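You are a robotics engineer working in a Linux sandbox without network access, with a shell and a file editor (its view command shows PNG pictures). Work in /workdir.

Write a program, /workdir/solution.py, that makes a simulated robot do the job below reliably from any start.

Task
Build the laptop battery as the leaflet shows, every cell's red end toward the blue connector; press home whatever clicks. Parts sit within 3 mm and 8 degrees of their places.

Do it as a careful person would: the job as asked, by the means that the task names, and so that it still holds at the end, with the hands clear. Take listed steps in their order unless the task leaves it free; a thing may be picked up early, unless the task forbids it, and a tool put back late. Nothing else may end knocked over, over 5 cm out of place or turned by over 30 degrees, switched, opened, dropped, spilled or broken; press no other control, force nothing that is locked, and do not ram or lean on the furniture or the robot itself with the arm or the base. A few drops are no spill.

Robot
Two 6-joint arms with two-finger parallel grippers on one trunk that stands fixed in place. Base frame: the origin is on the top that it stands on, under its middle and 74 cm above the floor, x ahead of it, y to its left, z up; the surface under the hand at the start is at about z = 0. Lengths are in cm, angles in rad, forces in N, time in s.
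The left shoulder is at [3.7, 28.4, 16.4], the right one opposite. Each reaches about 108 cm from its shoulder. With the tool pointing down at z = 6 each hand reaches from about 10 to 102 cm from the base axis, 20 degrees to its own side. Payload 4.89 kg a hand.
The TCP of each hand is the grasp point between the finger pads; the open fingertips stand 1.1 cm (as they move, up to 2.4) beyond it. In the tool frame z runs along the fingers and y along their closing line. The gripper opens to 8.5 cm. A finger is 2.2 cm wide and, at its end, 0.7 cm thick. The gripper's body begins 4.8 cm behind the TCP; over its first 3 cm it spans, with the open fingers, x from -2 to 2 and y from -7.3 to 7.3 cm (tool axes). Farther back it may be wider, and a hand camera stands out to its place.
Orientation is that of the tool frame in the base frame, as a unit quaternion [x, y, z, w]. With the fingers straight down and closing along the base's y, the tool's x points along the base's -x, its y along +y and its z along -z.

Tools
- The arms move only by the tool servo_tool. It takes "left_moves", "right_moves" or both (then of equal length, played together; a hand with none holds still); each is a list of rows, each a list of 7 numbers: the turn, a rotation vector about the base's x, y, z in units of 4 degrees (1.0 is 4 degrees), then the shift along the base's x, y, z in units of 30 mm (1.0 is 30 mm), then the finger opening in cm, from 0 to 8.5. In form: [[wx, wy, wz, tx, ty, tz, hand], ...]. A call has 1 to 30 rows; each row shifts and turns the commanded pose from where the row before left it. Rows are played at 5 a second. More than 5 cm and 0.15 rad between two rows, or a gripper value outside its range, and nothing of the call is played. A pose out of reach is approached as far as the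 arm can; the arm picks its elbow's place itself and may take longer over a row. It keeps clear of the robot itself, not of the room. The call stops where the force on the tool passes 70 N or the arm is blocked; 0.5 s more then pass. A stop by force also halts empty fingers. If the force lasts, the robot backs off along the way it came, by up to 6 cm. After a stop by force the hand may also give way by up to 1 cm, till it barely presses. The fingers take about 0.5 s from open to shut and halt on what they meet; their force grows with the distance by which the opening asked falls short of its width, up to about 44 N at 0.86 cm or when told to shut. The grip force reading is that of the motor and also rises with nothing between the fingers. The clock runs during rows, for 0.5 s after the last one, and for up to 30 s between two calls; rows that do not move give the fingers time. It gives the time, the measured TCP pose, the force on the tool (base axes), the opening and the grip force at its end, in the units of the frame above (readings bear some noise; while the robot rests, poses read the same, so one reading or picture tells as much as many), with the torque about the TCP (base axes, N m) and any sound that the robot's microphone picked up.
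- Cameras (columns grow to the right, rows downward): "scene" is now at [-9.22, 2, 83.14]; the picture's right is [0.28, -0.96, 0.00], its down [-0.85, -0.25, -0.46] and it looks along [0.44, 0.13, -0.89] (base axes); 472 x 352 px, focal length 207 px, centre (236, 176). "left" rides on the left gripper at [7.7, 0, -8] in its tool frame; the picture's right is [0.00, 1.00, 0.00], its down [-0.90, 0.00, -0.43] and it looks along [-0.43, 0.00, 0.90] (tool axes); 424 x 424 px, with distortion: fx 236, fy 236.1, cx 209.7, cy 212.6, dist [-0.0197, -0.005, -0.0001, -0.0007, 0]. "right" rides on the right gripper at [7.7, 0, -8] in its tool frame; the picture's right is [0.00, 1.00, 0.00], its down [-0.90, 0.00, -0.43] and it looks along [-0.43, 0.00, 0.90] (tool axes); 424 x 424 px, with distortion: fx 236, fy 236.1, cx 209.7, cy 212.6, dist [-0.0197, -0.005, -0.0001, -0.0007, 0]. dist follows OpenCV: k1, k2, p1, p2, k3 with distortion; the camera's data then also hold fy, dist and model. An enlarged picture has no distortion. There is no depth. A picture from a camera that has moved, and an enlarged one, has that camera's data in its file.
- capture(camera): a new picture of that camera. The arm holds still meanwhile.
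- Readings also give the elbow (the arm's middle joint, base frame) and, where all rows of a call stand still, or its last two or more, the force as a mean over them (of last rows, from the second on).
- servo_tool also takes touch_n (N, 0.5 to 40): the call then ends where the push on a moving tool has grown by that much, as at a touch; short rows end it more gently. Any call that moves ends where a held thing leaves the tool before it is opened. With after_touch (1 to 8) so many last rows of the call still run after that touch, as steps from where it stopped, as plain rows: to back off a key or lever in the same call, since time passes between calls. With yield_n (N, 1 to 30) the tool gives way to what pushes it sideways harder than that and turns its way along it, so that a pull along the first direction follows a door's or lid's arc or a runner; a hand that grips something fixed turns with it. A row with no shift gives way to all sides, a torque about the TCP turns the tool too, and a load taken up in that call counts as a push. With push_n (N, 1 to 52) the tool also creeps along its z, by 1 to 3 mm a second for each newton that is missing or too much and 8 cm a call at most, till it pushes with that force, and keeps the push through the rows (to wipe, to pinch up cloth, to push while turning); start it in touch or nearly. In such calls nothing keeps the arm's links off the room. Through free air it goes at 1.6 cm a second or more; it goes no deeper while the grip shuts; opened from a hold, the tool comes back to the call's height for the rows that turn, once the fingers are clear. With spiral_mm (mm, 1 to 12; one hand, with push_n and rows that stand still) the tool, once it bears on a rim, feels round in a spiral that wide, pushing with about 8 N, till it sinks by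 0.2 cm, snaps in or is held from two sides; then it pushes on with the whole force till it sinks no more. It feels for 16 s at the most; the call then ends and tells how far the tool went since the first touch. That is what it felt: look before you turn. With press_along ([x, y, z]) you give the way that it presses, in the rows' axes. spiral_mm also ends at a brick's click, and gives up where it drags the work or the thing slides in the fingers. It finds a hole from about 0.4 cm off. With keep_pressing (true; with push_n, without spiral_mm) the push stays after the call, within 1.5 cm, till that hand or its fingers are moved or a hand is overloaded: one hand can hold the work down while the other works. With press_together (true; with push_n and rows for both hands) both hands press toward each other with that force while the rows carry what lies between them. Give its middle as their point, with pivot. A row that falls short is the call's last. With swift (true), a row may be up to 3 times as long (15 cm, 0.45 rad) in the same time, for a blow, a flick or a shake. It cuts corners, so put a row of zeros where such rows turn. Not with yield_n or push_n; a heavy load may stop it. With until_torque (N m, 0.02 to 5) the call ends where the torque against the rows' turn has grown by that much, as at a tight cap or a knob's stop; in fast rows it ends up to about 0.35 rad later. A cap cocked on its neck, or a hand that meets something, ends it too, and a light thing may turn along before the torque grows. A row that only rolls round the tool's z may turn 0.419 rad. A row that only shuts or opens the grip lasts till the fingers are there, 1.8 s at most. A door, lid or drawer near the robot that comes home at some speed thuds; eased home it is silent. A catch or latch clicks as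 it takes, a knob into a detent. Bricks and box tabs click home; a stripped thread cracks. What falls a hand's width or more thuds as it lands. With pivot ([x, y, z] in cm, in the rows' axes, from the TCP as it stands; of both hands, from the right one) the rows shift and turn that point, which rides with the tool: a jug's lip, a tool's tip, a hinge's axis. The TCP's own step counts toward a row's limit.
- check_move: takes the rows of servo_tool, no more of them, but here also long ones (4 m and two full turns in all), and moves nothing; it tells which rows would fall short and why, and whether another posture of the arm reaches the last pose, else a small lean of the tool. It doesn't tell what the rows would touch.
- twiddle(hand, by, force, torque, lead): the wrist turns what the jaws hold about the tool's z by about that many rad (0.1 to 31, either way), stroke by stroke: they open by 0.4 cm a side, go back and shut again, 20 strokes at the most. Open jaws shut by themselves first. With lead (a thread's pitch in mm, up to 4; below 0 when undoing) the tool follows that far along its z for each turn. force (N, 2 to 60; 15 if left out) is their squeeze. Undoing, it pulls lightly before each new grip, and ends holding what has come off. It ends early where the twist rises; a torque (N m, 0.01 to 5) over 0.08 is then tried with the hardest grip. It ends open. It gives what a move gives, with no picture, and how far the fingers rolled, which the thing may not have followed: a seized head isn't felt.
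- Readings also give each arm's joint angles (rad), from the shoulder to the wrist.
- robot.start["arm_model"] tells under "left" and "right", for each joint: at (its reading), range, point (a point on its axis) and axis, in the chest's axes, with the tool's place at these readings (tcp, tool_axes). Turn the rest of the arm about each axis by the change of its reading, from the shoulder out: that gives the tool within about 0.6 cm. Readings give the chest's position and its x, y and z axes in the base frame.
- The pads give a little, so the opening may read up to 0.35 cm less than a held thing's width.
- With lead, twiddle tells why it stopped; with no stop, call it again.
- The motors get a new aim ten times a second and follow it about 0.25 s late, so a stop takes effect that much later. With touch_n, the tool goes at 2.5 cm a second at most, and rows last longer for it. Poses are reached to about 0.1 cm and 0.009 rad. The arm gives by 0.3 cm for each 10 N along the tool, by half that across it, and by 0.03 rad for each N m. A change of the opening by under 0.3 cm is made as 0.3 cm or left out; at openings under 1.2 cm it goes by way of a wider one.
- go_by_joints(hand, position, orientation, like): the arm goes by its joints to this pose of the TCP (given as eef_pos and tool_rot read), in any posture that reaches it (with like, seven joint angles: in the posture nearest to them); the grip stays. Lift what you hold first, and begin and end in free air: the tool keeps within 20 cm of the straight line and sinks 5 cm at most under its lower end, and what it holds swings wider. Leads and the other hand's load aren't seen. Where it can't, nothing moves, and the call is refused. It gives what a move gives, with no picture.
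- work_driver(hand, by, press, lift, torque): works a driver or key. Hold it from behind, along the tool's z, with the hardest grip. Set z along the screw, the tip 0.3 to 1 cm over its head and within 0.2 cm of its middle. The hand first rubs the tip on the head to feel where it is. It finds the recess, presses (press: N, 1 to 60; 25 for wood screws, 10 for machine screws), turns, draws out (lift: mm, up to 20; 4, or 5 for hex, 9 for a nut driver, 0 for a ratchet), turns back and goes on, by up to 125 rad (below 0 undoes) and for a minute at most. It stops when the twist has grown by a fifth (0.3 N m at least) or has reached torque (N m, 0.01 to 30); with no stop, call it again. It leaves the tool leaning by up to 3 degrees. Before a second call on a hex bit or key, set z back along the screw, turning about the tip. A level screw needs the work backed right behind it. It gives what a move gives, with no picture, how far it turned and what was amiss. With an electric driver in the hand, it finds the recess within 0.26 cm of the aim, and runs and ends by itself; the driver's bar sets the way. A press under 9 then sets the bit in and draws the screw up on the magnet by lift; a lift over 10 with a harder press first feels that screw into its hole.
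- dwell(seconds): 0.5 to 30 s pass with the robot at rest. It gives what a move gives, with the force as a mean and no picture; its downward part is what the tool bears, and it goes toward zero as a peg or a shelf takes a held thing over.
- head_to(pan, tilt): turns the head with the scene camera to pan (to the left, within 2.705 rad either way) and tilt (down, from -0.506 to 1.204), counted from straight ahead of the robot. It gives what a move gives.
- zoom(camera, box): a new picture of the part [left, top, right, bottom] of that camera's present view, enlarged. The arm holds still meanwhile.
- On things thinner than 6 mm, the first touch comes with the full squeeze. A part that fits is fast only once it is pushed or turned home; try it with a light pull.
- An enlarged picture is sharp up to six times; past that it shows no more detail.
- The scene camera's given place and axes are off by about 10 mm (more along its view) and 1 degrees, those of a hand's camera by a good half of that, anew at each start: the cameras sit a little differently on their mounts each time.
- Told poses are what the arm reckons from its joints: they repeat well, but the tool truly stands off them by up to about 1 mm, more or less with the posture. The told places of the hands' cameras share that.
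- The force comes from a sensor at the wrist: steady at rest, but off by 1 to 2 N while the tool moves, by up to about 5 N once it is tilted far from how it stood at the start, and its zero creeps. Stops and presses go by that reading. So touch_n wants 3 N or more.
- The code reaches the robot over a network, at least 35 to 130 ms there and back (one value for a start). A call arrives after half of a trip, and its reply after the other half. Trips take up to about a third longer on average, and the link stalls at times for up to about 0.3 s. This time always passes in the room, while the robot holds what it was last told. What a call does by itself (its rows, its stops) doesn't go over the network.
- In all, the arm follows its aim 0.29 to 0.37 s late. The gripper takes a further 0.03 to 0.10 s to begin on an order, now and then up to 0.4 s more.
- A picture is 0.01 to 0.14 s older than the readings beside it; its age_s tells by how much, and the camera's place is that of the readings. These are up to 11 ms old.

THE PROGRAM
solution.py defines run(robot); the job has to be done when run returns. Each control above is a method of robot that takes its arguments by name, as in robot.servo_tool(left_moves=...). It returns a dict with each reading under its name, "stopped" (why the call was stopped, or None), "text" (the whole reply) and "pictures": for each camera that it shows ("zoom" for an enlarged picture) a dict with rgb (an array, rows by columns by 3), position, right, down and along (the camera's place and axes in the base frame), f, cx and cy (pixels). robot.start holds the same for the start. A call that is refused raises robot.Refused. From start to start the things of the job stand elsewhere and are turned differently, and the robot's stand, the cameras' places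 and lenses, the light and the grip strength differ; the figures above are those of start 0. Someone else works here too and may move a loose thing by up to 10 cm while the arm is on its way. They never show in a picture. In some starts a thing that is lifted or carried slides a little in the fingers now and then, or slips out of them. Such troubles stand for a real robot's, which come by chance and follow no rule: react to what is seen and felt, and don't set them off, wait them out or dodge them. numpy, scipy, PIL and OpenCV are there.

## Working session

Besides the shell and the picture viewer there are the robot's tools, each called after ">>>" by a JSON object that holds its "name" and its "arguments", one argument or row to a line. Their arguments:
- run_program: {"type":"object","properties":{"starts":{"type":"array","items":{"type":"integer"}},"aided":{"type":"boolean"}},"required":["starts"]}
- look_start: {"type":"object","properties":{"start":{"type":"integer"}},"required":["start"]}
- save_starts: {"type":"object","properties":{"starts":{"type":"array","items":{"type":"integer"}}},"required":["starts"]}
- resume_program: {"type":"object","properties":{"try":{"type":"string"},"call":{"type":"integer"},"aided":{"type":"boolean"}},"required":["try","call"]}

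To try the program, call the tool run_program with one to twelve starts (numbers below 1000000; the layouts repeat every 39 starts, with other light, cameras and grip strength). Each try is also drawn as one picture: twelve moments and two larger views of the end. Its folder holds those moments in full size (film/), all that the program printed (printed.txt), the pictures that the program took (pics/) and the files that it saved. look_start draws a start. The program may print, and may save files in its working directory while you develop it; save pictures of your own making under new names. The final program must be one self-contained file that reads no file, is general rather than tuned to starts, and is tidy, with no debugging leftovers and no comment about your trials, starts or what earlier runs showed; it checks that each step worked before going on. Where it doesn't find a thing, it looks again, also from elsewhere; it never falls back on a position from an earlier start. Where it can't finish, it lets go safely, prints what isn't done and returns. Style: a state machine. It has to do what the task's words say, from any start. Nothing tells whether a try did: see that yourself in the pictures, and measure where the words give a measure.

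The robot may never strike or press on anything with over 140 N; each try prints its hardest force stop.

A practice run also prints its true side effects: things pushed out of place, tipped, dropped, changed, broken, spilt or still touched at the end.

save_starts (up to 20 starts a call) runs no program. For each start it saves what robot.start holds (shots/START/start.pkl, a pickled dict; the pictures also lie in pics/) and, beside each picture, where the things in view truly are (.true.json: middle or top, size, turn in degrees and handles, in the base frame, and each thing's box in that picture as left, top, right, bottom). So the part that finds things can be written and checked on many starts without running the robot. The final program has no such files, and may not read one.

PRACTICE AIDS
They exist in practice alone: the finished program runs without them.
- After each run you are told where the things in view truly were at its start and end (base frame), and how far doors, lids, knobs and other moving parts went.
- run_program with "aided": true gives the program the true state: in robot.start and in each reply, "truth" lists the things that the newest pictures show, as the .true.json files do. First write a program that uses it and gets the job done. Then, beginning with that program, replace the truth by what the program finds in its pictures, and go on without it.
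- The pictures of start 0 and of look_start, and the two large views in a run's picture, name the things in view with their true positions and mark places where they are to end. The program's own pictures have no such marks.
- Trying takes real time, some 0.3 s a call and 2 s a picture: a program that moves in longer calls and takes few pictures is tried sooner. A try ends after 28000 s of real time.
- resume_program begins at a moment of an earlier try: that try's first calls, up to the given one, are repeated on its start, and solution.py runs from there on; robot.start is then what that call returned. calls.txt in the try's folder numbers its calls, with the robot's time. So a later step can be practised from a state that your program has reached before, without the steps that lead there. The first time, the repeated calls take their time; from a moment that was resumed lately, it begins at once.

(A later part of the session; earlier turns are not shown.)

```bash
cd /workdir; wc -l src/*.py; cat src/a_geom.py src/b_arm.py
```

```text
   137 src/a_geom.py
   299 src/b_arm.py
   207 src/c_vision.py
   151 src/d_shell.py
   588 src/e_parts.py
   154 src/f_bench.py
   809 src/g_task.py
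  2345 total
"""Builds the laptop battery of the leaflet.  Lengths are in cm, forces in N, angles in degrees unless said."""
from functools import lru_cache
from itertools import chain, combinations, islice, product

import cv2
import numpy as np
from scipy.ndimage import gaussian_filter1d, map_coordinates
from scipy.optimize import least_squares
from scipy.spatial import ConvexHull
from scipy.spatial.transform import Rotation

# ---------------------------------------------------------------- geometry

X, Y, UP = np.eye(3)
DOWN = np.diag([-1.0, 1.0, -1.0])


def vec(*values):
    return np.array(values, float)


def unit(v):
    return v / np.linalg.norm(v)


def turn(axis, degrees):
    return Rotation.from_rotvec(unit(np.asarray(axis, float)) * np.radians(degrees)).as_matrix()


def rotvec(matrix):
    return Rotation.from_matrix(matrix).as_rotvec()


def angle_between(a, b):
    return np.degrees(np.arccos(np.clip(unit(a) @ unit(b), -1, 1)))


def bearing(v):
    return np.degrees(np.arctan2(v[1], v[0]))


def square_to(v, normal):
    """The unit vector nearest to v that is square to a unit normal."""
    return unit(v - (v @ normal) * normal)


def wrap(degrees, period=360):
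    return (degrees + period / 2) % period - period / 2


def axes(x, z):
    """Right-handed axes with z as given and x as near to the given one as can be."""
    z = unit(np.asarray(z, float))
    y = unit(np.cross(z, x))
    return np.column_stack([np.cross(y, z), y, z])


class Pose:
    """A place and three axes."""

    def __init__(self, p, R=np.eye(3)):
        self.p, self.R = np.array(p, float), np.array(R, float)

    def __call__(self, points):
        return np.asarray(points, float) @ self.R.T + self.p

    def __matmul__(self, other):
        return Pose(self(other.p), self.R @ other.R)

    def local(self, points):
        return (np.asarray(points, float) - self.p) @ self.R

    def inverse(self):
        return Pose(-self.p @ self.R, self.R.T)

    def shifted(self, by):
        return Pose(self.p + by, self.R)

    def raised(self, by):
        return self.shifted(UP * by)

    def turned(self, rotation, about):
        return Pose(about + rotation @ (self.p - about), rotation @ self.R)

    def degrees_from(self, other):
        return np.degrees(np.linalg.norm(rotvec(self.R @ other.R.T)))

    def cm_from(self, other):
        return np.linalg.norm(self.p - other.p)


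def flat_pose(p, yaw):
    return Pose(p, turn(UP, yaw))


def spin(axis, degrees):
    return Pose((0, 0, 0), turn(axis, degrees))


class Solid:
    """A box, or a cylinder along its own x, that the arms keep clear of."""

    def __init__(self, pose, size, cylinder=False):
        self.pose, self.half, self.cylinder = pose, np.asarray(size, float) / 2, cylinder

    def distance(self, points):
        q = np.abs(self.pose.local(np.atleast_2d(points)))
        if self.cylinder:
            q = np.column_stack([q[:, 0], np.hypot(q[:, 1], q[:, 2])]) - self.half[:2]
        else:
            q = q - self.half
        return np.linalg.norm(np.maximum(q, 0), axis=1) + np.minimum(q.max(axis=1), 0)

    def corners(self, margin=0.0):
        return self.pose(corners(2 * (self.half + margin)))


def corners(size, middle=(0, 0, 0)):
    return np.array(list(product((-0.5, 0.5), repeat=3))) * size + middle


def bevelled(size, bevel):
    return np.vstack([corners(size - 2 * bevel * (1 - axis)) for axis in np.eye(3)])


def ring(middle, radius, a, b, count=24):
    t = np.linspace(0, 2 * np.pi, count, endpoint=False)[:, None]
    return np.asarray(middle) + radius * (np.cos(t) * a + np.sin(t) * b)


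def skin(ranges, step):
    """Points all over the faces of the box that spans these ranges."""
    ticks = [np.linspace(lo, hi, int(np.ceil(abs(hi - lo) / step)) + 1) for lo, hi in ranges]
    grid = np.stack(np.meshgrid(*ticks, indexing="ij"), axis=-1)
    outside = np.ones(grid.shape[:3], bool)
    outside[1:-1, 1:-1, 1:-1] = False
    return grid[outside]


# ---------------------------------------------------------------- the arms

class Trouble(Exception):
    """A step did not work out; the state machine decides what comes next."""


CAMERA = Pose((7.7, 0, -8), turn(Y, -25.5) @ turn(UP, 90))
OPEN = 8.5
PAD_HALF = 1.1
UPPER_ARM, FOREARM, WRIST_LINK, WRIST_TO_TCP, WRIST_OFFSET = 42.5, 39.2, 10.0, 24.2, 13.35
FOLDED, ROLL_RANGE = 17.5, 169
TRAVEL_HEIGHT = 9.5
PALM = (((-2, 2), (-6.5, 6.5), (-7.8, -5.2)), ((-3.8, 3.8), (-4.3, 4.3), (-14, -7.8)),
        ((4, 9.6), (-2.6, 2.6), (-11.5, -7.3)), ((-5.6, -3.8), (-2.6, 2.6), (-12, -7.4)))
FINGER_BOXES = 8


def fingertip(opening):
    """How far the fingertips stand beyond the TCP."""
    return np.sqrt(32.66 - (opening / 2 - 0.53) ** 2) - 3.32


def hand_boxes(opening):
    """The fingers and then the rest of the hand as boxes, each given by its ranges along the tool's axes."""
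    tip, face = fingertip(opening), opening / 2
    finger = np.array([((-PAD_HALF, PAD_HALF), (face, face + 0.68), (tip - 3.7, tip)),
                       ((-0.75, 0.75), (face + 0.68, face + 1.35), (tip - 3.2, tip - 0.6)),
                       ((-1.4, 1.4), (face + 0.3, face + 2.2), (tip - 4.8, tip - 3.2)),
                       ((-1.7, 1.7), (face + 0.3, face + 3.2), (tip - 7, tip - 4.8))])
    return np.vstack([finger, finger * [[1], [-1], [1]], PALM])


def hand_solids(tool, opening):
    return [Solid(tool @ Pose(box.mean(axis=1)), np.ptp(box, axis=1)) for box in hand_boxes(opening)]


@lru_cache(maxsize=None)
def hand_points(opening):
    return np.vstack([skin(box, np.clip(np.ptp(box, axis=1).min() / 2, 0.35, 1.2)) for box in hand_boxes(opening)])


class Arm:
    """One arm with its gripper and its camera."""

    def __init__(self, robot, name):
        self.robot, self.name = robot, name
        self.side = 1 if name == "left" else -1
        self.base = np.add(robot.start["chest position"], robot.start["arm_model"][name]["point"][0])
        self.lens = robot.start["pictures"][name]
        self.mount, self.white, self.calibrated = Pose((0, 0, 0)), None, False
        self.offset = np.zeros(3)   # from this arm's pictures to the frame that both arms share
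        self.bias = np.zeros(3)     # from its pose readings to that frame
        self.snaps = 0
        self.station = None         # the name of the place where it waits
        self.grip = None            # how it holds a part
        self.read(robot.start)
        self.aim, self.opening = self.pose, OPEN
        self.align(self.lens)

    @property
    def load(self):
        """Points of the held part, in the tool's frame."""
        return None if self.grip is None else self.grip.held(self.grip.kind.points)

    @property
    def part_pose(self):
        return self.pose @ self.grip.held

    # readings

    def read(self, reply):
        rotation = Rotation.from_quat(reply[self.name + "_tool_rot"]).as_matrix()
        self.pose = Pose(reply[self.name + "_eef_pos"] + self.bias, rotation)
        self.width = reply[self.name + "_gripper_width"]
        self.force = np.array(reply[self.name + "_wrist_force"])
        self.snaps += any("snap" in line or "click" in line for line in reply["text"].splitlines() if line.startswith("heard"))

    def align(self, picture):
        """Brings the pose readings into line with the place that a picture tells for the camera."""
        change = picture["position"] + self.offset - self.pose(CAMERA.p)
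        self.bias, self.pose, self.aim = self.bias + change, self.pose.shifted(change), self.aim.shifted(change)

    # kinematics

    def wrist(self, p, z):
        """The wrist's middle, the way that the arm points, and the way from the forearm's end to the wrist."""
        middle = p - WRIST_TO_TCP * z
        out = (middle - self.base)[:2]
        pan = np.arctan2(out[1], out[0]) + self.side * np.arcsin(min(1, WRIST_OFFSET / np.linalg.norm(out)))
        ahead = vec(np.cos(pan), np.sin(pan), 0)
        return middle, ahead, unit(np.cross(z, np.cross(UP, ahead)))

    def roll(self, pose):
        z, x = pose.R[:, 2], -pose.R[:, 0]
        link = self.wrist(pose.p, z)[2]
        return np.degrees(np.arctan2(np.cross(x, link) @ z, link @ x))

    def posed(self, p, z, roll):
        return Pose(p, axes(-turn(-z, roll) @ self.wrist(p, z)[2], z))

    def forearm_end(self, pose):
        """How far out from the shoulder, and how far up, the forearm ends."""
        middle, ahead, link = self.wrist(pose.p, pose.R[:, 2])
        joint = middle - WRIST_LINK * link - self.base
        return joint @ ahead, joint[2]

    def elbow_room(self, pose):
        """How much farther the wrist is from the shoulder than where the arm folds onto itself."""
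        return np.hypot(*self.forearm_end(pose)) - FOLDED

    def links(self, pose):
        """Middles of balls of 5 cm radius that fill the wrist and the forearm; None if the pose is beyond reach."""
        z = pose.R[:, 2]
        middle, ahead, link = self.wrist(pose.p, z)
        joint, (out, up) = middle - WRIST_LINK * link, self.forearm_end(pose)
        span = np.hypot(out, up)
        if not 10 < span < UPPER_ARM + FOREARM - 0.7 or np.linalg.norm((middle - self.base)[:2]) < 20:
            return None
        lift = np.arctan2(up, out) + np.arccos((span ** 2 + UPPER_ARM ** 2 - FOREARM ** 2) / (2 * span * UPPER_ARM))
        elbow = self.base + UPPER_ARM * (np.cos(lift) * ahead + np.sin(lift) * UP)
        spine = [pose.p - 16 * z, middle, middle - 4 * z, middle + 3 * link, joint - 4 * link, joint,
                 self.base + out * ahead + up * UP, elbow]
        return np.vstack([np.linspace(a, b, 4) for a, b in zip(spine, spine[1:])])

    def clearance(self, pose, opening, solids, load=None):
        """The least distance from the hand, its load and the arm to the solids; negative if the pose won't do."""
        balls = self.links(pose)
        if balls is None:
            return -9.0
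        hand = hand_points(round(opening, 1))
        points = pose(hand if load is None else np.vstack([hand, load]))
        least = min(9.0, self.elbow_room(pose), (ROLL_RANGE - abs(self.roll(pose))) / 2)
        for solid in solids:
            least = min(least, solid.distance(balls).min() - 5)
            if solid.distance(pose.p)[0] < 20:
                least = min(least, solid.distance(points).min())
        return least

    def sweep(self, a, b, step=4.0, swing=7.5):
        """Poses from a to b, with the wrist rolling the way that its range allows."""
        roll_a, roll_b = self.roll(a), self.roll(b)
        count = int(np.ceil(max(a.cm_from(b) / step, a.degrees_from(b) / swing, 1e-6)))
        plain = a.degrees_from(b) < 20 and abs(roll_b - roll_a) < 180
        rotation = rotvec(b.R @ a.R.T)
        while True:
            poses = []
            for t in np.arange(1, count + 1) / count:
                p = a.p + (b.p - a.p) * t
                if plain:
                    poses.append(Pose(p, Rotation.from_rotvec(rotation * t).as_matrix() @ a.R))
                else:
                    z = unit(a.R[:, 2] * (1 - t) + b.R[:, 2] * t)
                    poses.append(self.posed(p, z, roll_a + (roll_b - roll_a) * t))
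            widest = max(p.degrees_from(q) for p, q in zip([a] + poses, poses))
            if widest <= swing + 0.3:
                return poses
            count = int(np.ceil(count * widest / swing))

    def trail(self, start, stops, **pace):
        return [p for a, b in zip([start] + stops, stops) for p in self.sweep(a, b, **pace)]

    def rows(self, poses, opening):
        return [[float(v) for v in (*np.degrees(rotvec(b.R @ a.R.T)) / 4, *(b.p - a.p) / 3, opening)]
                for a, b in zip([self.aim] + poses, poses)]

    # planning

    def reaches(self, stops):
        """Asks the robot whether it can pass through these poses."""
        for step in (2.5, 4, 6, 9, 14, 22, 40):
            poses = self.trail(self.aim, stops, step=step, swing=3 * step)
            if len(poses) <= 30:
                break
        try:
            reply = self.robot.check_move(**{self.name + "_moves": self.rows(poses[:30], self.opening)})
        except self.robot.Refused:
            return False
        return "every row is in reach" in reply["text"]

    def route(self, goal, solids, opening=OPEN, then=(), ways=()):
        """Stops on a free way to goal, from where the arm can also go on through the poses of then; or None.

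        The given ways are tried before the arm's own.
        """
        start, load = self.aim, self.load
        opening = opening if self.grip is None else self.grip.width
        margin = min(1.0, *(self.clearance(end, opening, solids, load) for end in (start, goal))) - 0.05
        if self.links(goal) is None:
            return None
        height = max(TRAVEL_HEIGHT, min(start.p[2], goal.p[2]))
        risen, over = (pose.raised(max(0, height - pose.p[2])) for pose in (start, goal))
        middle = self.posed(vec(31, (start.p[1] + goal.p[1]) / 2, max(height, 18)), -UP, (self.roll(start) + self.roll(goal)) / 2)
        backed = [pose.shifted(vec(np.clip(pose.p[0], 30, 36) - pose.p[0], 0, 3)) for pose in (risen, over)]
        refusals = 0
        for stops in (*ways, [goal], [risen, over, goal], [risen, middle, over, goal], [risen, *backed, over, goal],
                      [risen, middle, goal], [middle, goal]):
            stops = [b for a, b in zip([start] + stops, stops) if a.cm_from(b) > 0.01 or a.degrees_from(b) > 0.1] or [goal]
            poses = self.trail(start, stops, step=2.0, swing=10)
            room = (self.clearance(p, opening, solids, load) - self.berth(p, start, goal, margin) for p in poses)
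            if refusals < 2 + len(ways) and all(r >= 0 for r in room):
                if self.reaches(stops + list(then)):
                    return stops
                refusals += 1
        return None

    @staticmethod
    def berth(pose, start, goal, at_ends):
        """The room to leave round the arm: more in mid-way, where it is fast and cuts corners."""
        away = min(np.linalg.norm((pose.p - end.p)[:2]) for end in (start, goal))
        return min(1.4, at_ends + 0.2 * away)

    # moving

    def play(self, poses, **options):
        """Runs through the poses, one to a row; True if a touch ended it."""
        for first in range(0, len(poses), 30):
            batch = poses[first:first + 30]
            reply = self.robot.servo_tool(**{self.name + "_moves": self.rows(batch, self.opening)}, **options)
            self.read(reply)
            self.station = None
            stopped = reply["stopped"]
            self.aim = self.pose if stopped else batch[-1]
            if not stopped:
                continue
            if "as much as was asked" in stopped:
                return True
            if "left the tool" in stopped:
                raise Trouble("the part slipped out of the fingers")
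            raise Trouble("the %s arm was stopped: %s" % (self.name, stopped))
        return False

    def move(self, *stops, opening=None, step=4.0):
        """Goes through free air to the last stop and makes sure that it got there."""
        if opening is not None and self.grip is None:
            self.opening = opening
        goal = stops[-1]
        self.play(self.trail(self.aim, list(stops), step=step) + [goal])
        for attempt in range(5):
            if self.is_at(goal, 0.14, 0.7) or not self.is_at(goal, 4, 20) or np.linalg.norm(self.force) > 12:
                break
            if attempt % 2:
                self.aim = self.pose
            self.play(self.sweep(self.aim, goal, step=1.0) + [goal])
        if not self.is_at(goal, 0.3, 1.5):
            raise Trouble("the %s arm fell short" % self.name)

    def is_at(self, goal, cm, degrees):
        return self.pose.cm_from(goal) < cm and self.pose.degrees_from(goal) < degrees

    def settle(self):
        """Trims the last of the sideways error off the pose, for a close fit."""
        goal = self.aim
        for _ in range(4):
            error = (goal.p - self.pose.p) * (1, 1, 0)
            if np.linalg.norm(error) < 0.045:
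                return
            self.play([goal.shifted(0.7 * error)])
            self.aim = goal

    def feel(self, goal, force=4.0, step=0.12, fast_for=0.0):
        """Creeps straight to goal, the first stretch briskly; True if it met something on the way."""
        way = goal.p - self.aim.p
        fast_for = min(fast_for, np.linalg.norm(way) - 0.05)
        poses, start = [], self.aim
        if fast_for > 0:
            start = Pose(self.aim.p + unit(way) * fast_for, goal.R)
            poses = self.sweep(self.aim, start, step=0.45)
        return self.play(poses + self.sweep(start, goal, step=step) + [goal], touch_n=force)

    def push(self, most, lowest):
        """Presses straight down, ever harder, till a catch snaps, the force is reached or the TCP is as low as told."""
        snaps = self.snaps
        for _ in range(12):
            if self.snaps > snaps or self.force[2] > most - 2 or self.pose.p[2] < lowest:
                return
            self.play([self.aim.raised(-min(0.25, 0.03 * (most - self.force[2])))])

    def set_fingers(self, opening):
        self.opening = min(OPEN, opening)
        self.play([self.aim] * 2)

    def has(self, grip):
        """Whether the fingers stand as far apart as they should in that grip."""
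        return max(0.06, grip.width - 0.38) < self.width < grip.width + 0.35

    def snap(self, target=None, field=None):
        """A picture, enlarged round target so that it spans field cm there."""
        box = [0.0, 0.0, 424.0, 424.0]
        if target is not None:
            x, y, depth = (self.pose @ CAMERA @ self.mount).local(target)
            f = self.lens["f"]
            half = np.clip(f * field / 2 / depth, 35.5, 211)
            middle = np.clip(vec(self.lens["cx"] + f * x / depth, self.lens["cy"] + f * y / depth), half, 424 - half)
            box = [float(v) for v in (*(middle - half), *(middle + half))]
        picture = self.robot.zoom(camera=self.name, box=box)["pictures"]["zoom"]
        self.align(picture)
        return View(picture, self)
```

```bash
cd /workdir; cat src/c_vision.py src/d_shell.py
```

```text
# ---------------------------------------------------------------- pictures

HUES = {"red": (3, 20, 0.40), "green": (140, 42, 0.27), "gold": (43, 13, 0.48), "blue": (218, 20, 0.42),
        "orange": (24, 9, 0.60)}


def ramp(values, middle, width):
    return np.clip((values - middle) / width + 0.5, 0, 1)


class View:
    """One picture with its camera."""

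    def __init__(self, picture, arm):
        self.arm = arm
        self.told = Pose(picture["position"] + arm.offset, np.column_stack([picture[k] for k in ("right", "down", "along")]))
        self.f, self.centre = picture["f"], vec(picture["cx"], picture["cy"])
        rgb = cv2.GaussianBlur(picture["rgb"].astype(np.float32) / 255, (0, 0), 0.7)
        if arm.white is None:
            arm.white = self.colour_cast(rgb)
        self.rgb = rgb / arm.white
        self.grey = self.rgb.mean(axis=2)
        self.hue, self.saturation, self.value = cv2.split(cv2.cvtColor(self.rgb, cv2.COLOR_RGB2HSV))
        self.maps, self.blind = {}, np.zeros(self.grey.shape, np.float32)
        self.hide(hand_solids(arm.pose, arm.width)[:FINGER_BOXES], 0.04)

    @staticmethod
    def colour_cast(rgb):
        """The colour of the pale things that fill most of a wide view."""
        pixels = rgb.reshape(-1, 3)
        top = pixels.max(axis=1)
        pale = pixels[(top > np.median(top) * 0.7) & (top < 0.98) & (pixels.min(axis=1) > 0.68 * top)]
        cast = np.mean(pale / pale.mean(axis=1, keepdims=True), axis=0) if len(pale) else np.ones(3)
        return cast.astype(np.float32)

    @property
    def camera(self):
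        return self.told @ self.arm.mount

    def project(self, points):
        q = self.camera.local(points)
        return self.centre + self.f * q[..., :2] / np.maximum(q[..., 2:], 0.1)

    def scale(self, point):
        """Pixels to the cm at a point."""
        return self.f / max(self.camera.local(point)[2], 0.1)

    def rays(self, pixels):
        q = (np.asarray(pixels, float) - self.centre) / self.f
        return np.concatenate([q, np.ones_like(q[..., :1])], axis=-1) @ self.camera.R.T

    def at_height(self, pixels, z):
        rays, origin = self.rays(pixels), self.camera.p
        return origin + rays * ((z - origin[2]) / np.minimum(rays[..., 2:], -0.05))

    def inside(self, pixels, margin=0):
        return np.all((pixels >= margin) & (pixels <= np.array(self.grey.shape[::-1]) - 1 - margin), axis=-1)

    def sample(self, image, pixels):
        return map_coordinates(image, [pixels[..., 1], pixels[..., 0]], order=1, mode="nearest")

    def tint(self, name):
        """How much each pixel has the named colour or shade."""
        if name not in self.maps:
            self.maps[name] = self.make_tint(name).astype(np.float32)
        return self.maps[name]

    def make_tint(self, name):
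        if name == "cell":
            return np.minimum(1, cv2.morphologyEx(self.tint("green") + self.tint("red"), cv2.MORPH_CLOSE, np.ones((5, 5))))
        if name == "circuit":
            hue = cv2.cvtColor(cv2.GaussianBlur(self.rgb, (0, 0), 1.2), cv2.COLOR_RGB2HSV)[..., 0]
            return self.tint("green") * (1 - 0.7 * ramp(hue, 153, 14))
        if name == "bright":
            return np.log(np.maximum(self.rgb.min(axis=2), 0.03)) * 2.2
        if name == "dark":
            return -np.minimum(self.value / np.percentile(self.value, 85), 1) * 1.8
        if name == "pale":
            shrink = 2 / self.scale(self.at_height(vec(212, 212), 1))
            small = cv2.resize(np.clip(self.grey * 200, 1, 255).astype(np.uint8), None, None, shrink, shrink, cv2.INTER_AREA)
            return self.grey * 200 / cv2.resize(cv2.medianBlur(small, 15), self.grey.shape[::-1]) * (self.saturation < 0.25)
        hue, spread, least = HUES[name]
        return ramp(spread - np.abs(wrap(self.hue - hue)), 0, 8) * ramp(self.saturation, least, 0.2) * ramp(self.value, 0.1, 0.08)

    def mask(self, tint, level, operation=cv2.MORPH_OPEN, pixels=3):
        return cv2.morphologyEx((self.tint(tint) > level).astype(np.uint8), operation, np.ones((pixels, pixels))) > 0

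    def hide(self, solids, margin):
        """Marks the pixels that the solids cover as telling nothing of what is behind them."""
        for solid in solids:
            points = solid.corners(margin)
            if self.camera.local(points)[:, 2].min() > 0.5:
                cv2.fillConvexPoly(self.blind, cv2.convexHull(self.project(points).round().astype(np.int32)), 1)

    def blobs(self, mask, z):
        """The patches of a mask as (middle, area, outline), laid on the level z."""
        count, labels, stats, middles = cv2.connectedComponentsWithStats((mask & (self.blind < 0.5)).astype(np.uint8))
        found = []
        for index in range(1, count):
            if stats[index, cv2.CC_STAT_AREA] >= 4:
                middle, across, down = self.at_height(middles[index] + [[0, 0], [1, 0], [0, 1]], z)
                area = stats[index, cv2.CC_STAT_AREA] * np.linalg.norm(np.cross(across - middle, down - middle))
                hull = cv2.convexHull(np.argwhere(labels == index)[:, ::-1].astype(np.int32))[:, 0]
                found.append((middle, area, self.at_height(hull, z)))
        return found

    def edges(self, points, pose, tint, sign, reach):
        """Spots on the outline of a convex body, their outward normals, and where the picture has its edge."""
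        pixels = self.project(pose(points))
        order = ConvexHull(pixels, qhull_options="QJ").vertices
        nexts = np.roll(order, -1)
        sides = pixels[nexts] - pixels[order]
        lengths = np.maximum(np.linalg.norm(sides, axis=1), 1e-9)
        counts = np.round(lengths / max(5, lengths.sum() / 110)).astype(int)
        counts = np.maximum(counts, (5 if len(order) <= 6 else 1) * (lengths > 2))
        index = np.repeat(np.arange(len(order)), counts)
        share = np.concatenate([np.linspace(0, 1, n + 2)[1:-1] for n in counts])[:, None]
        spots = points[order[index]] * (1 - share) + points[nexts[index]] * share
        normals = sides[index][:, ::-1] * (1, -1) / lengths[index][:, None]
        pixels = self.project(pose(spots))
        shown = self.inside(pixels, 4) & (self.sample(self.blind, pixels) < 0.5)
        spots, normals, pixels = spots[shown], normals[shown], pixels[shown]
        if not len(spots):
            return spots, normals, pixels, np.zeros(0, bool)
        span = max(2.0, reach * self.scale(pose.p))
        band = int(np.clip(span / 2, 4, 8))
        offsets = np.arange(-int(2 * span) - band, int(2 * span) + band + 1) / 2
        sums = np.cumsum(self.sample(self.tint(tint), pixels[:, None] + offsets[:, None] * normals[:, None]), axis=1)
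        steps = (2 * sums[:, band:-band] - sums[:, :-2 * band] - sums[:, 2 * band:]) / band
        steps = sign * steps if sign else np.abs(steps)
        offsets = offsets[band:-band] + 0.25
        best = np.argmax(steps * (1 - 0.35 * (offsets / span) ** 2), axis=1)
        peak = steps[np.arange(len(best)), best]
        near = np.abs(offsets - offsets[best][:, None]) <= band / 2
        weights = np.maximum(steps - 0.6 * peak[:, None], 0) * near + 1e-9 * near
        shift = (weights * offsets).sum(axis=1) / weights.sum(axis=1)
        return spots, normals, pixels + shift[:, None] * normals, peak > 0.25


LEVEL = vec(0.5, 0.5, 0.02, 0.1, 0.1, 10)


def fit(kind, start, views, spread, frame=np.eye(3), reach=0.5):
    """Moves a model till its outline lies on the edges in the views; gives the pose and the share of the outline found.

    spread tells how far the pose may be from start: in cm along, and in degrees about, the axes of frame.
    """
    spread = np.concatenate([spread[:3], np.radians(spread[3:])])
    delta, support = np.zeros(6), 0.0

    def moved(d):
        return Pose(start.p + frame @ d[:3], Rotation.from_rotvec(frame @ d[3:]).as_matrix() @ start.R)

    for span in (reach, reach, reach / 2, max(reach / 4, 0.08), 0.07):
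        pose = moved(delta)
        matches = [(view, *view.edges(points, pose, tint, sign, span))
                   for view in views for points, tint, sign in kind.outlines(view, pose)]
        matches = [m for m in matches if len(m[1])]
        if not matches:
            return start, 0.0
        found = np.concatenate([m[4] for m in matches])
        grain = np.concatenate([np.full(len(m[1]), np.hypot(0.012, 0.5 / m[0].scale(pose.p))) for m in matches])

        def misses(d):
            at = moved(d)
            return np.concatenate([((view.project(at(spots)) - edge) * normals).sum(axis=1) / view.scale(pose.p)
                                   for view, spots, normals, edge, _ in matches])

        for _ in range(4):
            miss = misses(delta)
            slopes = np.column_stack([(misses(delta + 1e-4 * e) - miss) / 1e-4 for e in np.eye(6)])
            weight = found / (1 + (miss / np.maximum(span / 3, grain)) ** 2) / (8 * grain ** 2)
            normal = slopes.T @ (slopes * weight[:, None]) + np.diag(spread ** -2.0)
            delta = delta - np.linalg.solve(normal, slopes.T @ (weight * miss) + delta / spread ** 2)
        support = np.sum(found * np.exp(-(misses(delta) / (0.03 + 2 * grain)) ** 2)) / max(len(found), 12)
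    return moved(delta), support


def outline_merit(view, plane, outline):
    """How well a line of points in the x, y plane of a pose runs along edges in a view, give or take a little shift."""
    shifts = np.array(list(product(np.arange(-10, 11) * 0.015, repeat=2)))
    channels, total = cv2.split(np.log(view.rgb + 0.03)), 0
    for a, b in zip(outline, outline[1:]):
        spots = np.linspace(a, b, round(np.linalg.norm(b - a) / 0.02))[1:-1] + shifts[:, None]
        step = 0.025 * unit(vec(b[1] - a[1], a[0] - b[0]))
        inner, outer = (view.project(plane.p + (spots + side * step) @ plane.R[:, :2].T) for side in (1, -1))
        contrast = np.linalg.norm([view.sample(channel, inner) - view.sample(channel, outer) for channel in channels], axis=0)
        total = total + np.sqrt(contrast).sum(axis=1)
    return total.max()


def triangulate(view_a, pixels_a, view_b, pixels_b):
    """Where the rays through matched pixels meet, and by how much they miss each other."""
    a, b = view_a.rays(pixels_a), view_b.rays(pixels_b)
    gap = view_b.camera.p - view_a.camera.p
    across = np.cross(a, b)
    square = (across ** 2).sum(axis=1)
    along = (np.cross(gap, b) * across).sum(axis=1) / square
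    return view_a.camera.p + a * along[:, None], np.abs(across @ gap) / np.sqrt(square)


def rectangle(outline):
    """Middle, length, width and heading of the smallest rectangle round a level outline."""
    (x, y), (a, b), heading = cv2.minAreaRect(outline[:, :2].astype(np.float32))
    return vec(x, y, outline[0, 2]), max(a, b), min(a, b), heading if a >= b else heading + 90


# ---------------------------------------------------------------- the lower shell
# Its frame: the origin is under its middle, on the board; x runs toward the connector, y toward the
# protection board's channel, z up.

SHELL_SIZE = vec(24.18, 5.6, 1.0)
FLOOR = WALL = 0.2
MIDDLE_RIB = -0.25
ROWS = (0.85, -1.35)
SLOTS = (-11.175, -4.315, 2.545, 9.405)
BAYS = (-7.745, -0.885, 5.975)
PEGS = (-5.775, 1.085, 7.945)
CROSSES = np.array([(bay + 2.64, row, FLOOR) for bay in BAYS for row in ROWS])
ROUND_ENDS = np.array([(end * u, row, 0.5) for end in (-1, 1) for u in (9.5, 10.5, 11.5, 13.3, 14.1, 15) for row in ROWS])
BOARD_SIZE, BOARD_MIDDLE = vec(68, 27, 1.0), vec(0, 0.5, -0.5)


def find_crosses(view, z, guess=None):
    """The shell's rough pose from the red plus signs on its floor and its dark ends, and the pixel of each whole sign."""
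    marks = np.array([middle for middle, area, _ in view.blobs(view.tint("red") > 0.3, z) if 0.06 < area < 0.7])
    lightness = np.minimum(view.value / np.percentile(view.value, 85), 1) - 0.5
    best, spots, most = None, None, 3.5
    for a, b, cross in product(marks, marks, CROSSES[:4]):
        scale = np.linalg.norm(b - a) / (BAYS[1] - BAYS[0])
        if abs(scale - 1) > 0.2:
            continue
        rotation = turn(UP, bearing(b - a))
        pattern = a + scale * (CROSSES - cross) @ rotation.T
        pose = Pose(pattern.mean(axis=0) - rotation @ CROSSES.mean(axis=0), rotation)
        hits = np.sum(np.linalg.norm(pattern[:, None] - marks, axis=2).min(axis=1) < 0.4)
        ends = view.project(a + scale * (ROUND_ENDS - cross) @ rotation.T)
        beyond = np.sign(np.abs(ROUND_ENDS[:, 0]) - SHELL_SIZE[0] / 2)
        merit = hits + np.mean(view.sample(lightness, ends) * view.inside(ends) * beyond)
        likely = hits > 4 if guess is None else pose.cm_from(guess) < 3.3 and pose.degrees_from(guess) < 15
        if likely and merit > most:
            best, spots, most = pose, pattern, merit
    if best is None:
        return None, {}
    redness = np.maximum(view.rgb[..., 0] - view.rgb[..., 1] - 0.04, 0)
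    rows, columns = np.indices(redness.shape)
    found = {}
    for index, cross in enumerate(spots):
        mark = marks[np.argmin(np.linalg.norm(marks - cross, axis=1))]
        pixel, radius = view.project(mark), 0.6 * view.scale(mark)
        if np.linalg.norm(mark - cross) < 0.4 and view.inside(pixel, radius):
            weights = redness * (np.hypot(columns - pixel[0], rows - pixel[1]) < radius)
            weights = np.minimum(weights, 0.6 * weights.max())
            pixel = vec((weights * columns).sum(), (weights * rows).sum()) / weights.sum()
            arms = view.at_height(pixel, mark[2]) + 0.26 * np.array([best.R[:, 0], -best.R[:, 0], best.R[:, 1], -best.R[:, 1]])
            if view.sample(weights, view.project(arms)).min() > 0.6 * weights.max():
                found[index] = pixel
    return best, found


def solve_mount(arm, sightings, shell):
    """Finds how the camera really sits on the hand, and the shell's pose, from the crosses in several views."""
    def unpack(q):
        return (Pose(q[:3], Rotation.from_rotvec(q[3:6]).as_matrix()),
                Pose(shell.p + q[6:9], turn(UP, q[9]) @ shell.R))

    def misses(q):
        arm.mount, pose = unpack(q)
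        seen = [(view.project(pose(CROSSES[i])) - pixel) / view.scale(pose(CROSSES[i]))
                for view, crosses in sightings for i, pixel in crosses.items()]
        return np.concatenate([np.ravel(seen), 0.02 * q[:3], 1.2 * q[3:6]])

    result = least_squares(misses, np.zeros(10), loss="soft_l1", f_scale=0.03, x_scale="jac")
    error = np.sqrt(np.mean(misses(result.x)[:-6] ** 2))
    return unpack(result.x)[1], error


RIM_SHIFTS = np.arange(-70, 71) / 100


def rim_merits(view, shell, ends, outward):
    """How well a stretch of the shell's rim shows at each of RIM_SHIFTS along outward: as two steps up, and then no more."""
    margin = round(100 * WALL)
    across = np.arange(-70 - margin, 71 + margin) / 100
    pixels = view.project(shell(np.linspace(*ends, 40)[:, None] + across[:, None] * outward))
    shown = np.all(view.inside(pixels) & (view.sample(view.blind, pixels) < 0.5) | (np.abs(across) > 0.3), axis=1)
    if shown.sum() < 10:
        return np.zeros(len(RIM_SHIFTS))
    shades = np.log(view.sample(view.grey, pixels[shown]) + 0.02)
    steps = np.clip(gaussian_filter1d(np.median(shades, axis=0), 2, order=1) * 100, -4, 4)
    inner, outer, beyond = steps[:-2 * margin], steps[margin:-margin], steps[2 * margin:]
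    return np.maximum(0, np.sqrt(np.maximum(inner, 0) * np.maximum(outer, 0)) - np.abs(beyond))


def measure_shell(views, shell):
    """The shell's pose from its rim in a view from above each of its ends; None if too little of the rim shows."""
    length, width, top = SHELL_SIZE * (0.5, 0.5, 1)
    views = sorted(views, key=lambda view: shell.local(view.camera.p)[0])
    for _ in range(2):
        pairs = [[rim_merits(view, shell, [(end * length, v, top) for v in (-1, 1)], end * X) for end, view in zip((-1, 1), views)]]
        pairs += [[rim_merits(view, shell, [(end * u, side * width, top) for u in (6.5, 10)], side * Y) for side in (-1, 1)]
                  for end, view in zip((-1, 1), views)]
        merits = [gaussian_filter1d(low[::-1] + high, 3) * (1 - RIM_SHIFTS ** 2) for low, high in pairs]
        if min(merit.max() for merit in merits) < 0.3:
            return None
        along, left, right = (RIM_SHIFTS[np.argmax(merit)] for merit in merits)
        shell = shell @ flat_pose((along, (left + right) / 2, 0), np.degrees((right - left) / 16.5))
    return shell


LEAFLET_SIZE, LEAFLET_LEAN = vec(42, 31, 0.6), 60


def leaflet_pose(foot, yaw, lean=LEAFLET_LEAN):
    """The leaflet's frame: the origin in the middle of its lower edge, x along that edge, y up the sheet."""
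    return Pose(foot, turn(UP, yaw) @ turn(X, lean))


def find_leaflet(view_a, view_b, guess):
    """The leaflet's pose, from the print on it as seen from two places; None if too little of it shows."""
    per_cm = 6
    xs, ys = np.meshgrid(np.arange(-34, 34, 1 / per_cm), np.arange(-3, 30, 1 / per_cm))
    sheet = guess(np.dstack([xs, ys, 0 * xs]))
    images, usable = [], np.ones(xs.shape, bool)
    for view in (view_a, view_b):
        pixels = view.project(sheet)
        usable &= view.inside(pixels, 6) & (view.sample(cv2.dilate(view.blind, np.ones((15, 15))), pixels) < 0.5)
        grey = view.sample(view.grey, pixels)
        images.append(np.clip(128 + 200 * (grey / (cv2.GaussianBlur(grey, (0, 0), 12) + 0.02) - 1), 0, 255).astype(np.uint8))
    first = cv2.goodFeaturesToTrack(images[0], 500, 0.01, 5, mask=usable.astype(np.uint8))
    if first is None:
        return None
    second = cv2.calcOpticalFlowPyrLK(images[0], images[1], first, None, winSize=(15, 15), maxLevel=2)[0]
    pixels = [view.project(guess(np.column_stack([spots[:, 0] / per_cm + (-34, -3), np.zeros(len(spots))])))
              for view, spots in ((view_a, first), (view_b, second))]
    points, gaps = triangulate(view_a, pixels[0], view_b, pixels[1])
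    points = points[(gaps < 0.2) & (points[:, 2] > guess.p[2] + 1.5) & (np.abs(guess.local(points)[:, 2]) < 8)]
    if len(points) < 30:
        return None
    local = guess.local(points)
    terms = np.column_stack([np.ones(len(local)), local[:, 0], local[:, 1]])
    plane = vec(np.median(local[:, 2]), 0, 0)
    for softness in (1.0, 0.3, 0.1):
        plane = least_squares(lambda q: terms @ q - local[:, 2], plane, loss="cauchy", f_scale=softness).x
    on = points[np.abs(terms @ plane - local[:, 2]) < 0.3]
    if len(on) < 30:
        return None
    normal = guess.R @ unit(vec(-plane[1], -plane[2], 1))
    rotation = axes(np.cross(UP, normal), normal)
    middle = on.mean(axis=0)
    leaflet = Pose(middle + rotation[:, 1] * (guess.p[2] - middle[2]) / rotation[2, 1], rotation)
    xs, ys = np.meshgrid(np.arange(-32, 32, 0.2), np.arange(5, 7, 0.2))
    row = np.maximum(*(view.sample(view.grey, view.project(leaflet(np.dstack([xs, ys, 0 * xs])))) for view in (view_a, view_b)))
    drawn = np.mean(row < 0.7 * np.percentile(row, 80), axis=0)
    cover = [drawn[np.abs(xs[0] - x) < 19.8].sum() - drawn[np.abs(np.abs(xs[0] - x) - 21.3) < 1.5].sum() for x in xs[0]]
    return leaflet.shifted(rotation[:, 0] * xs[0][np.array(cover) > max(cover) - 0.5].mean())
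```

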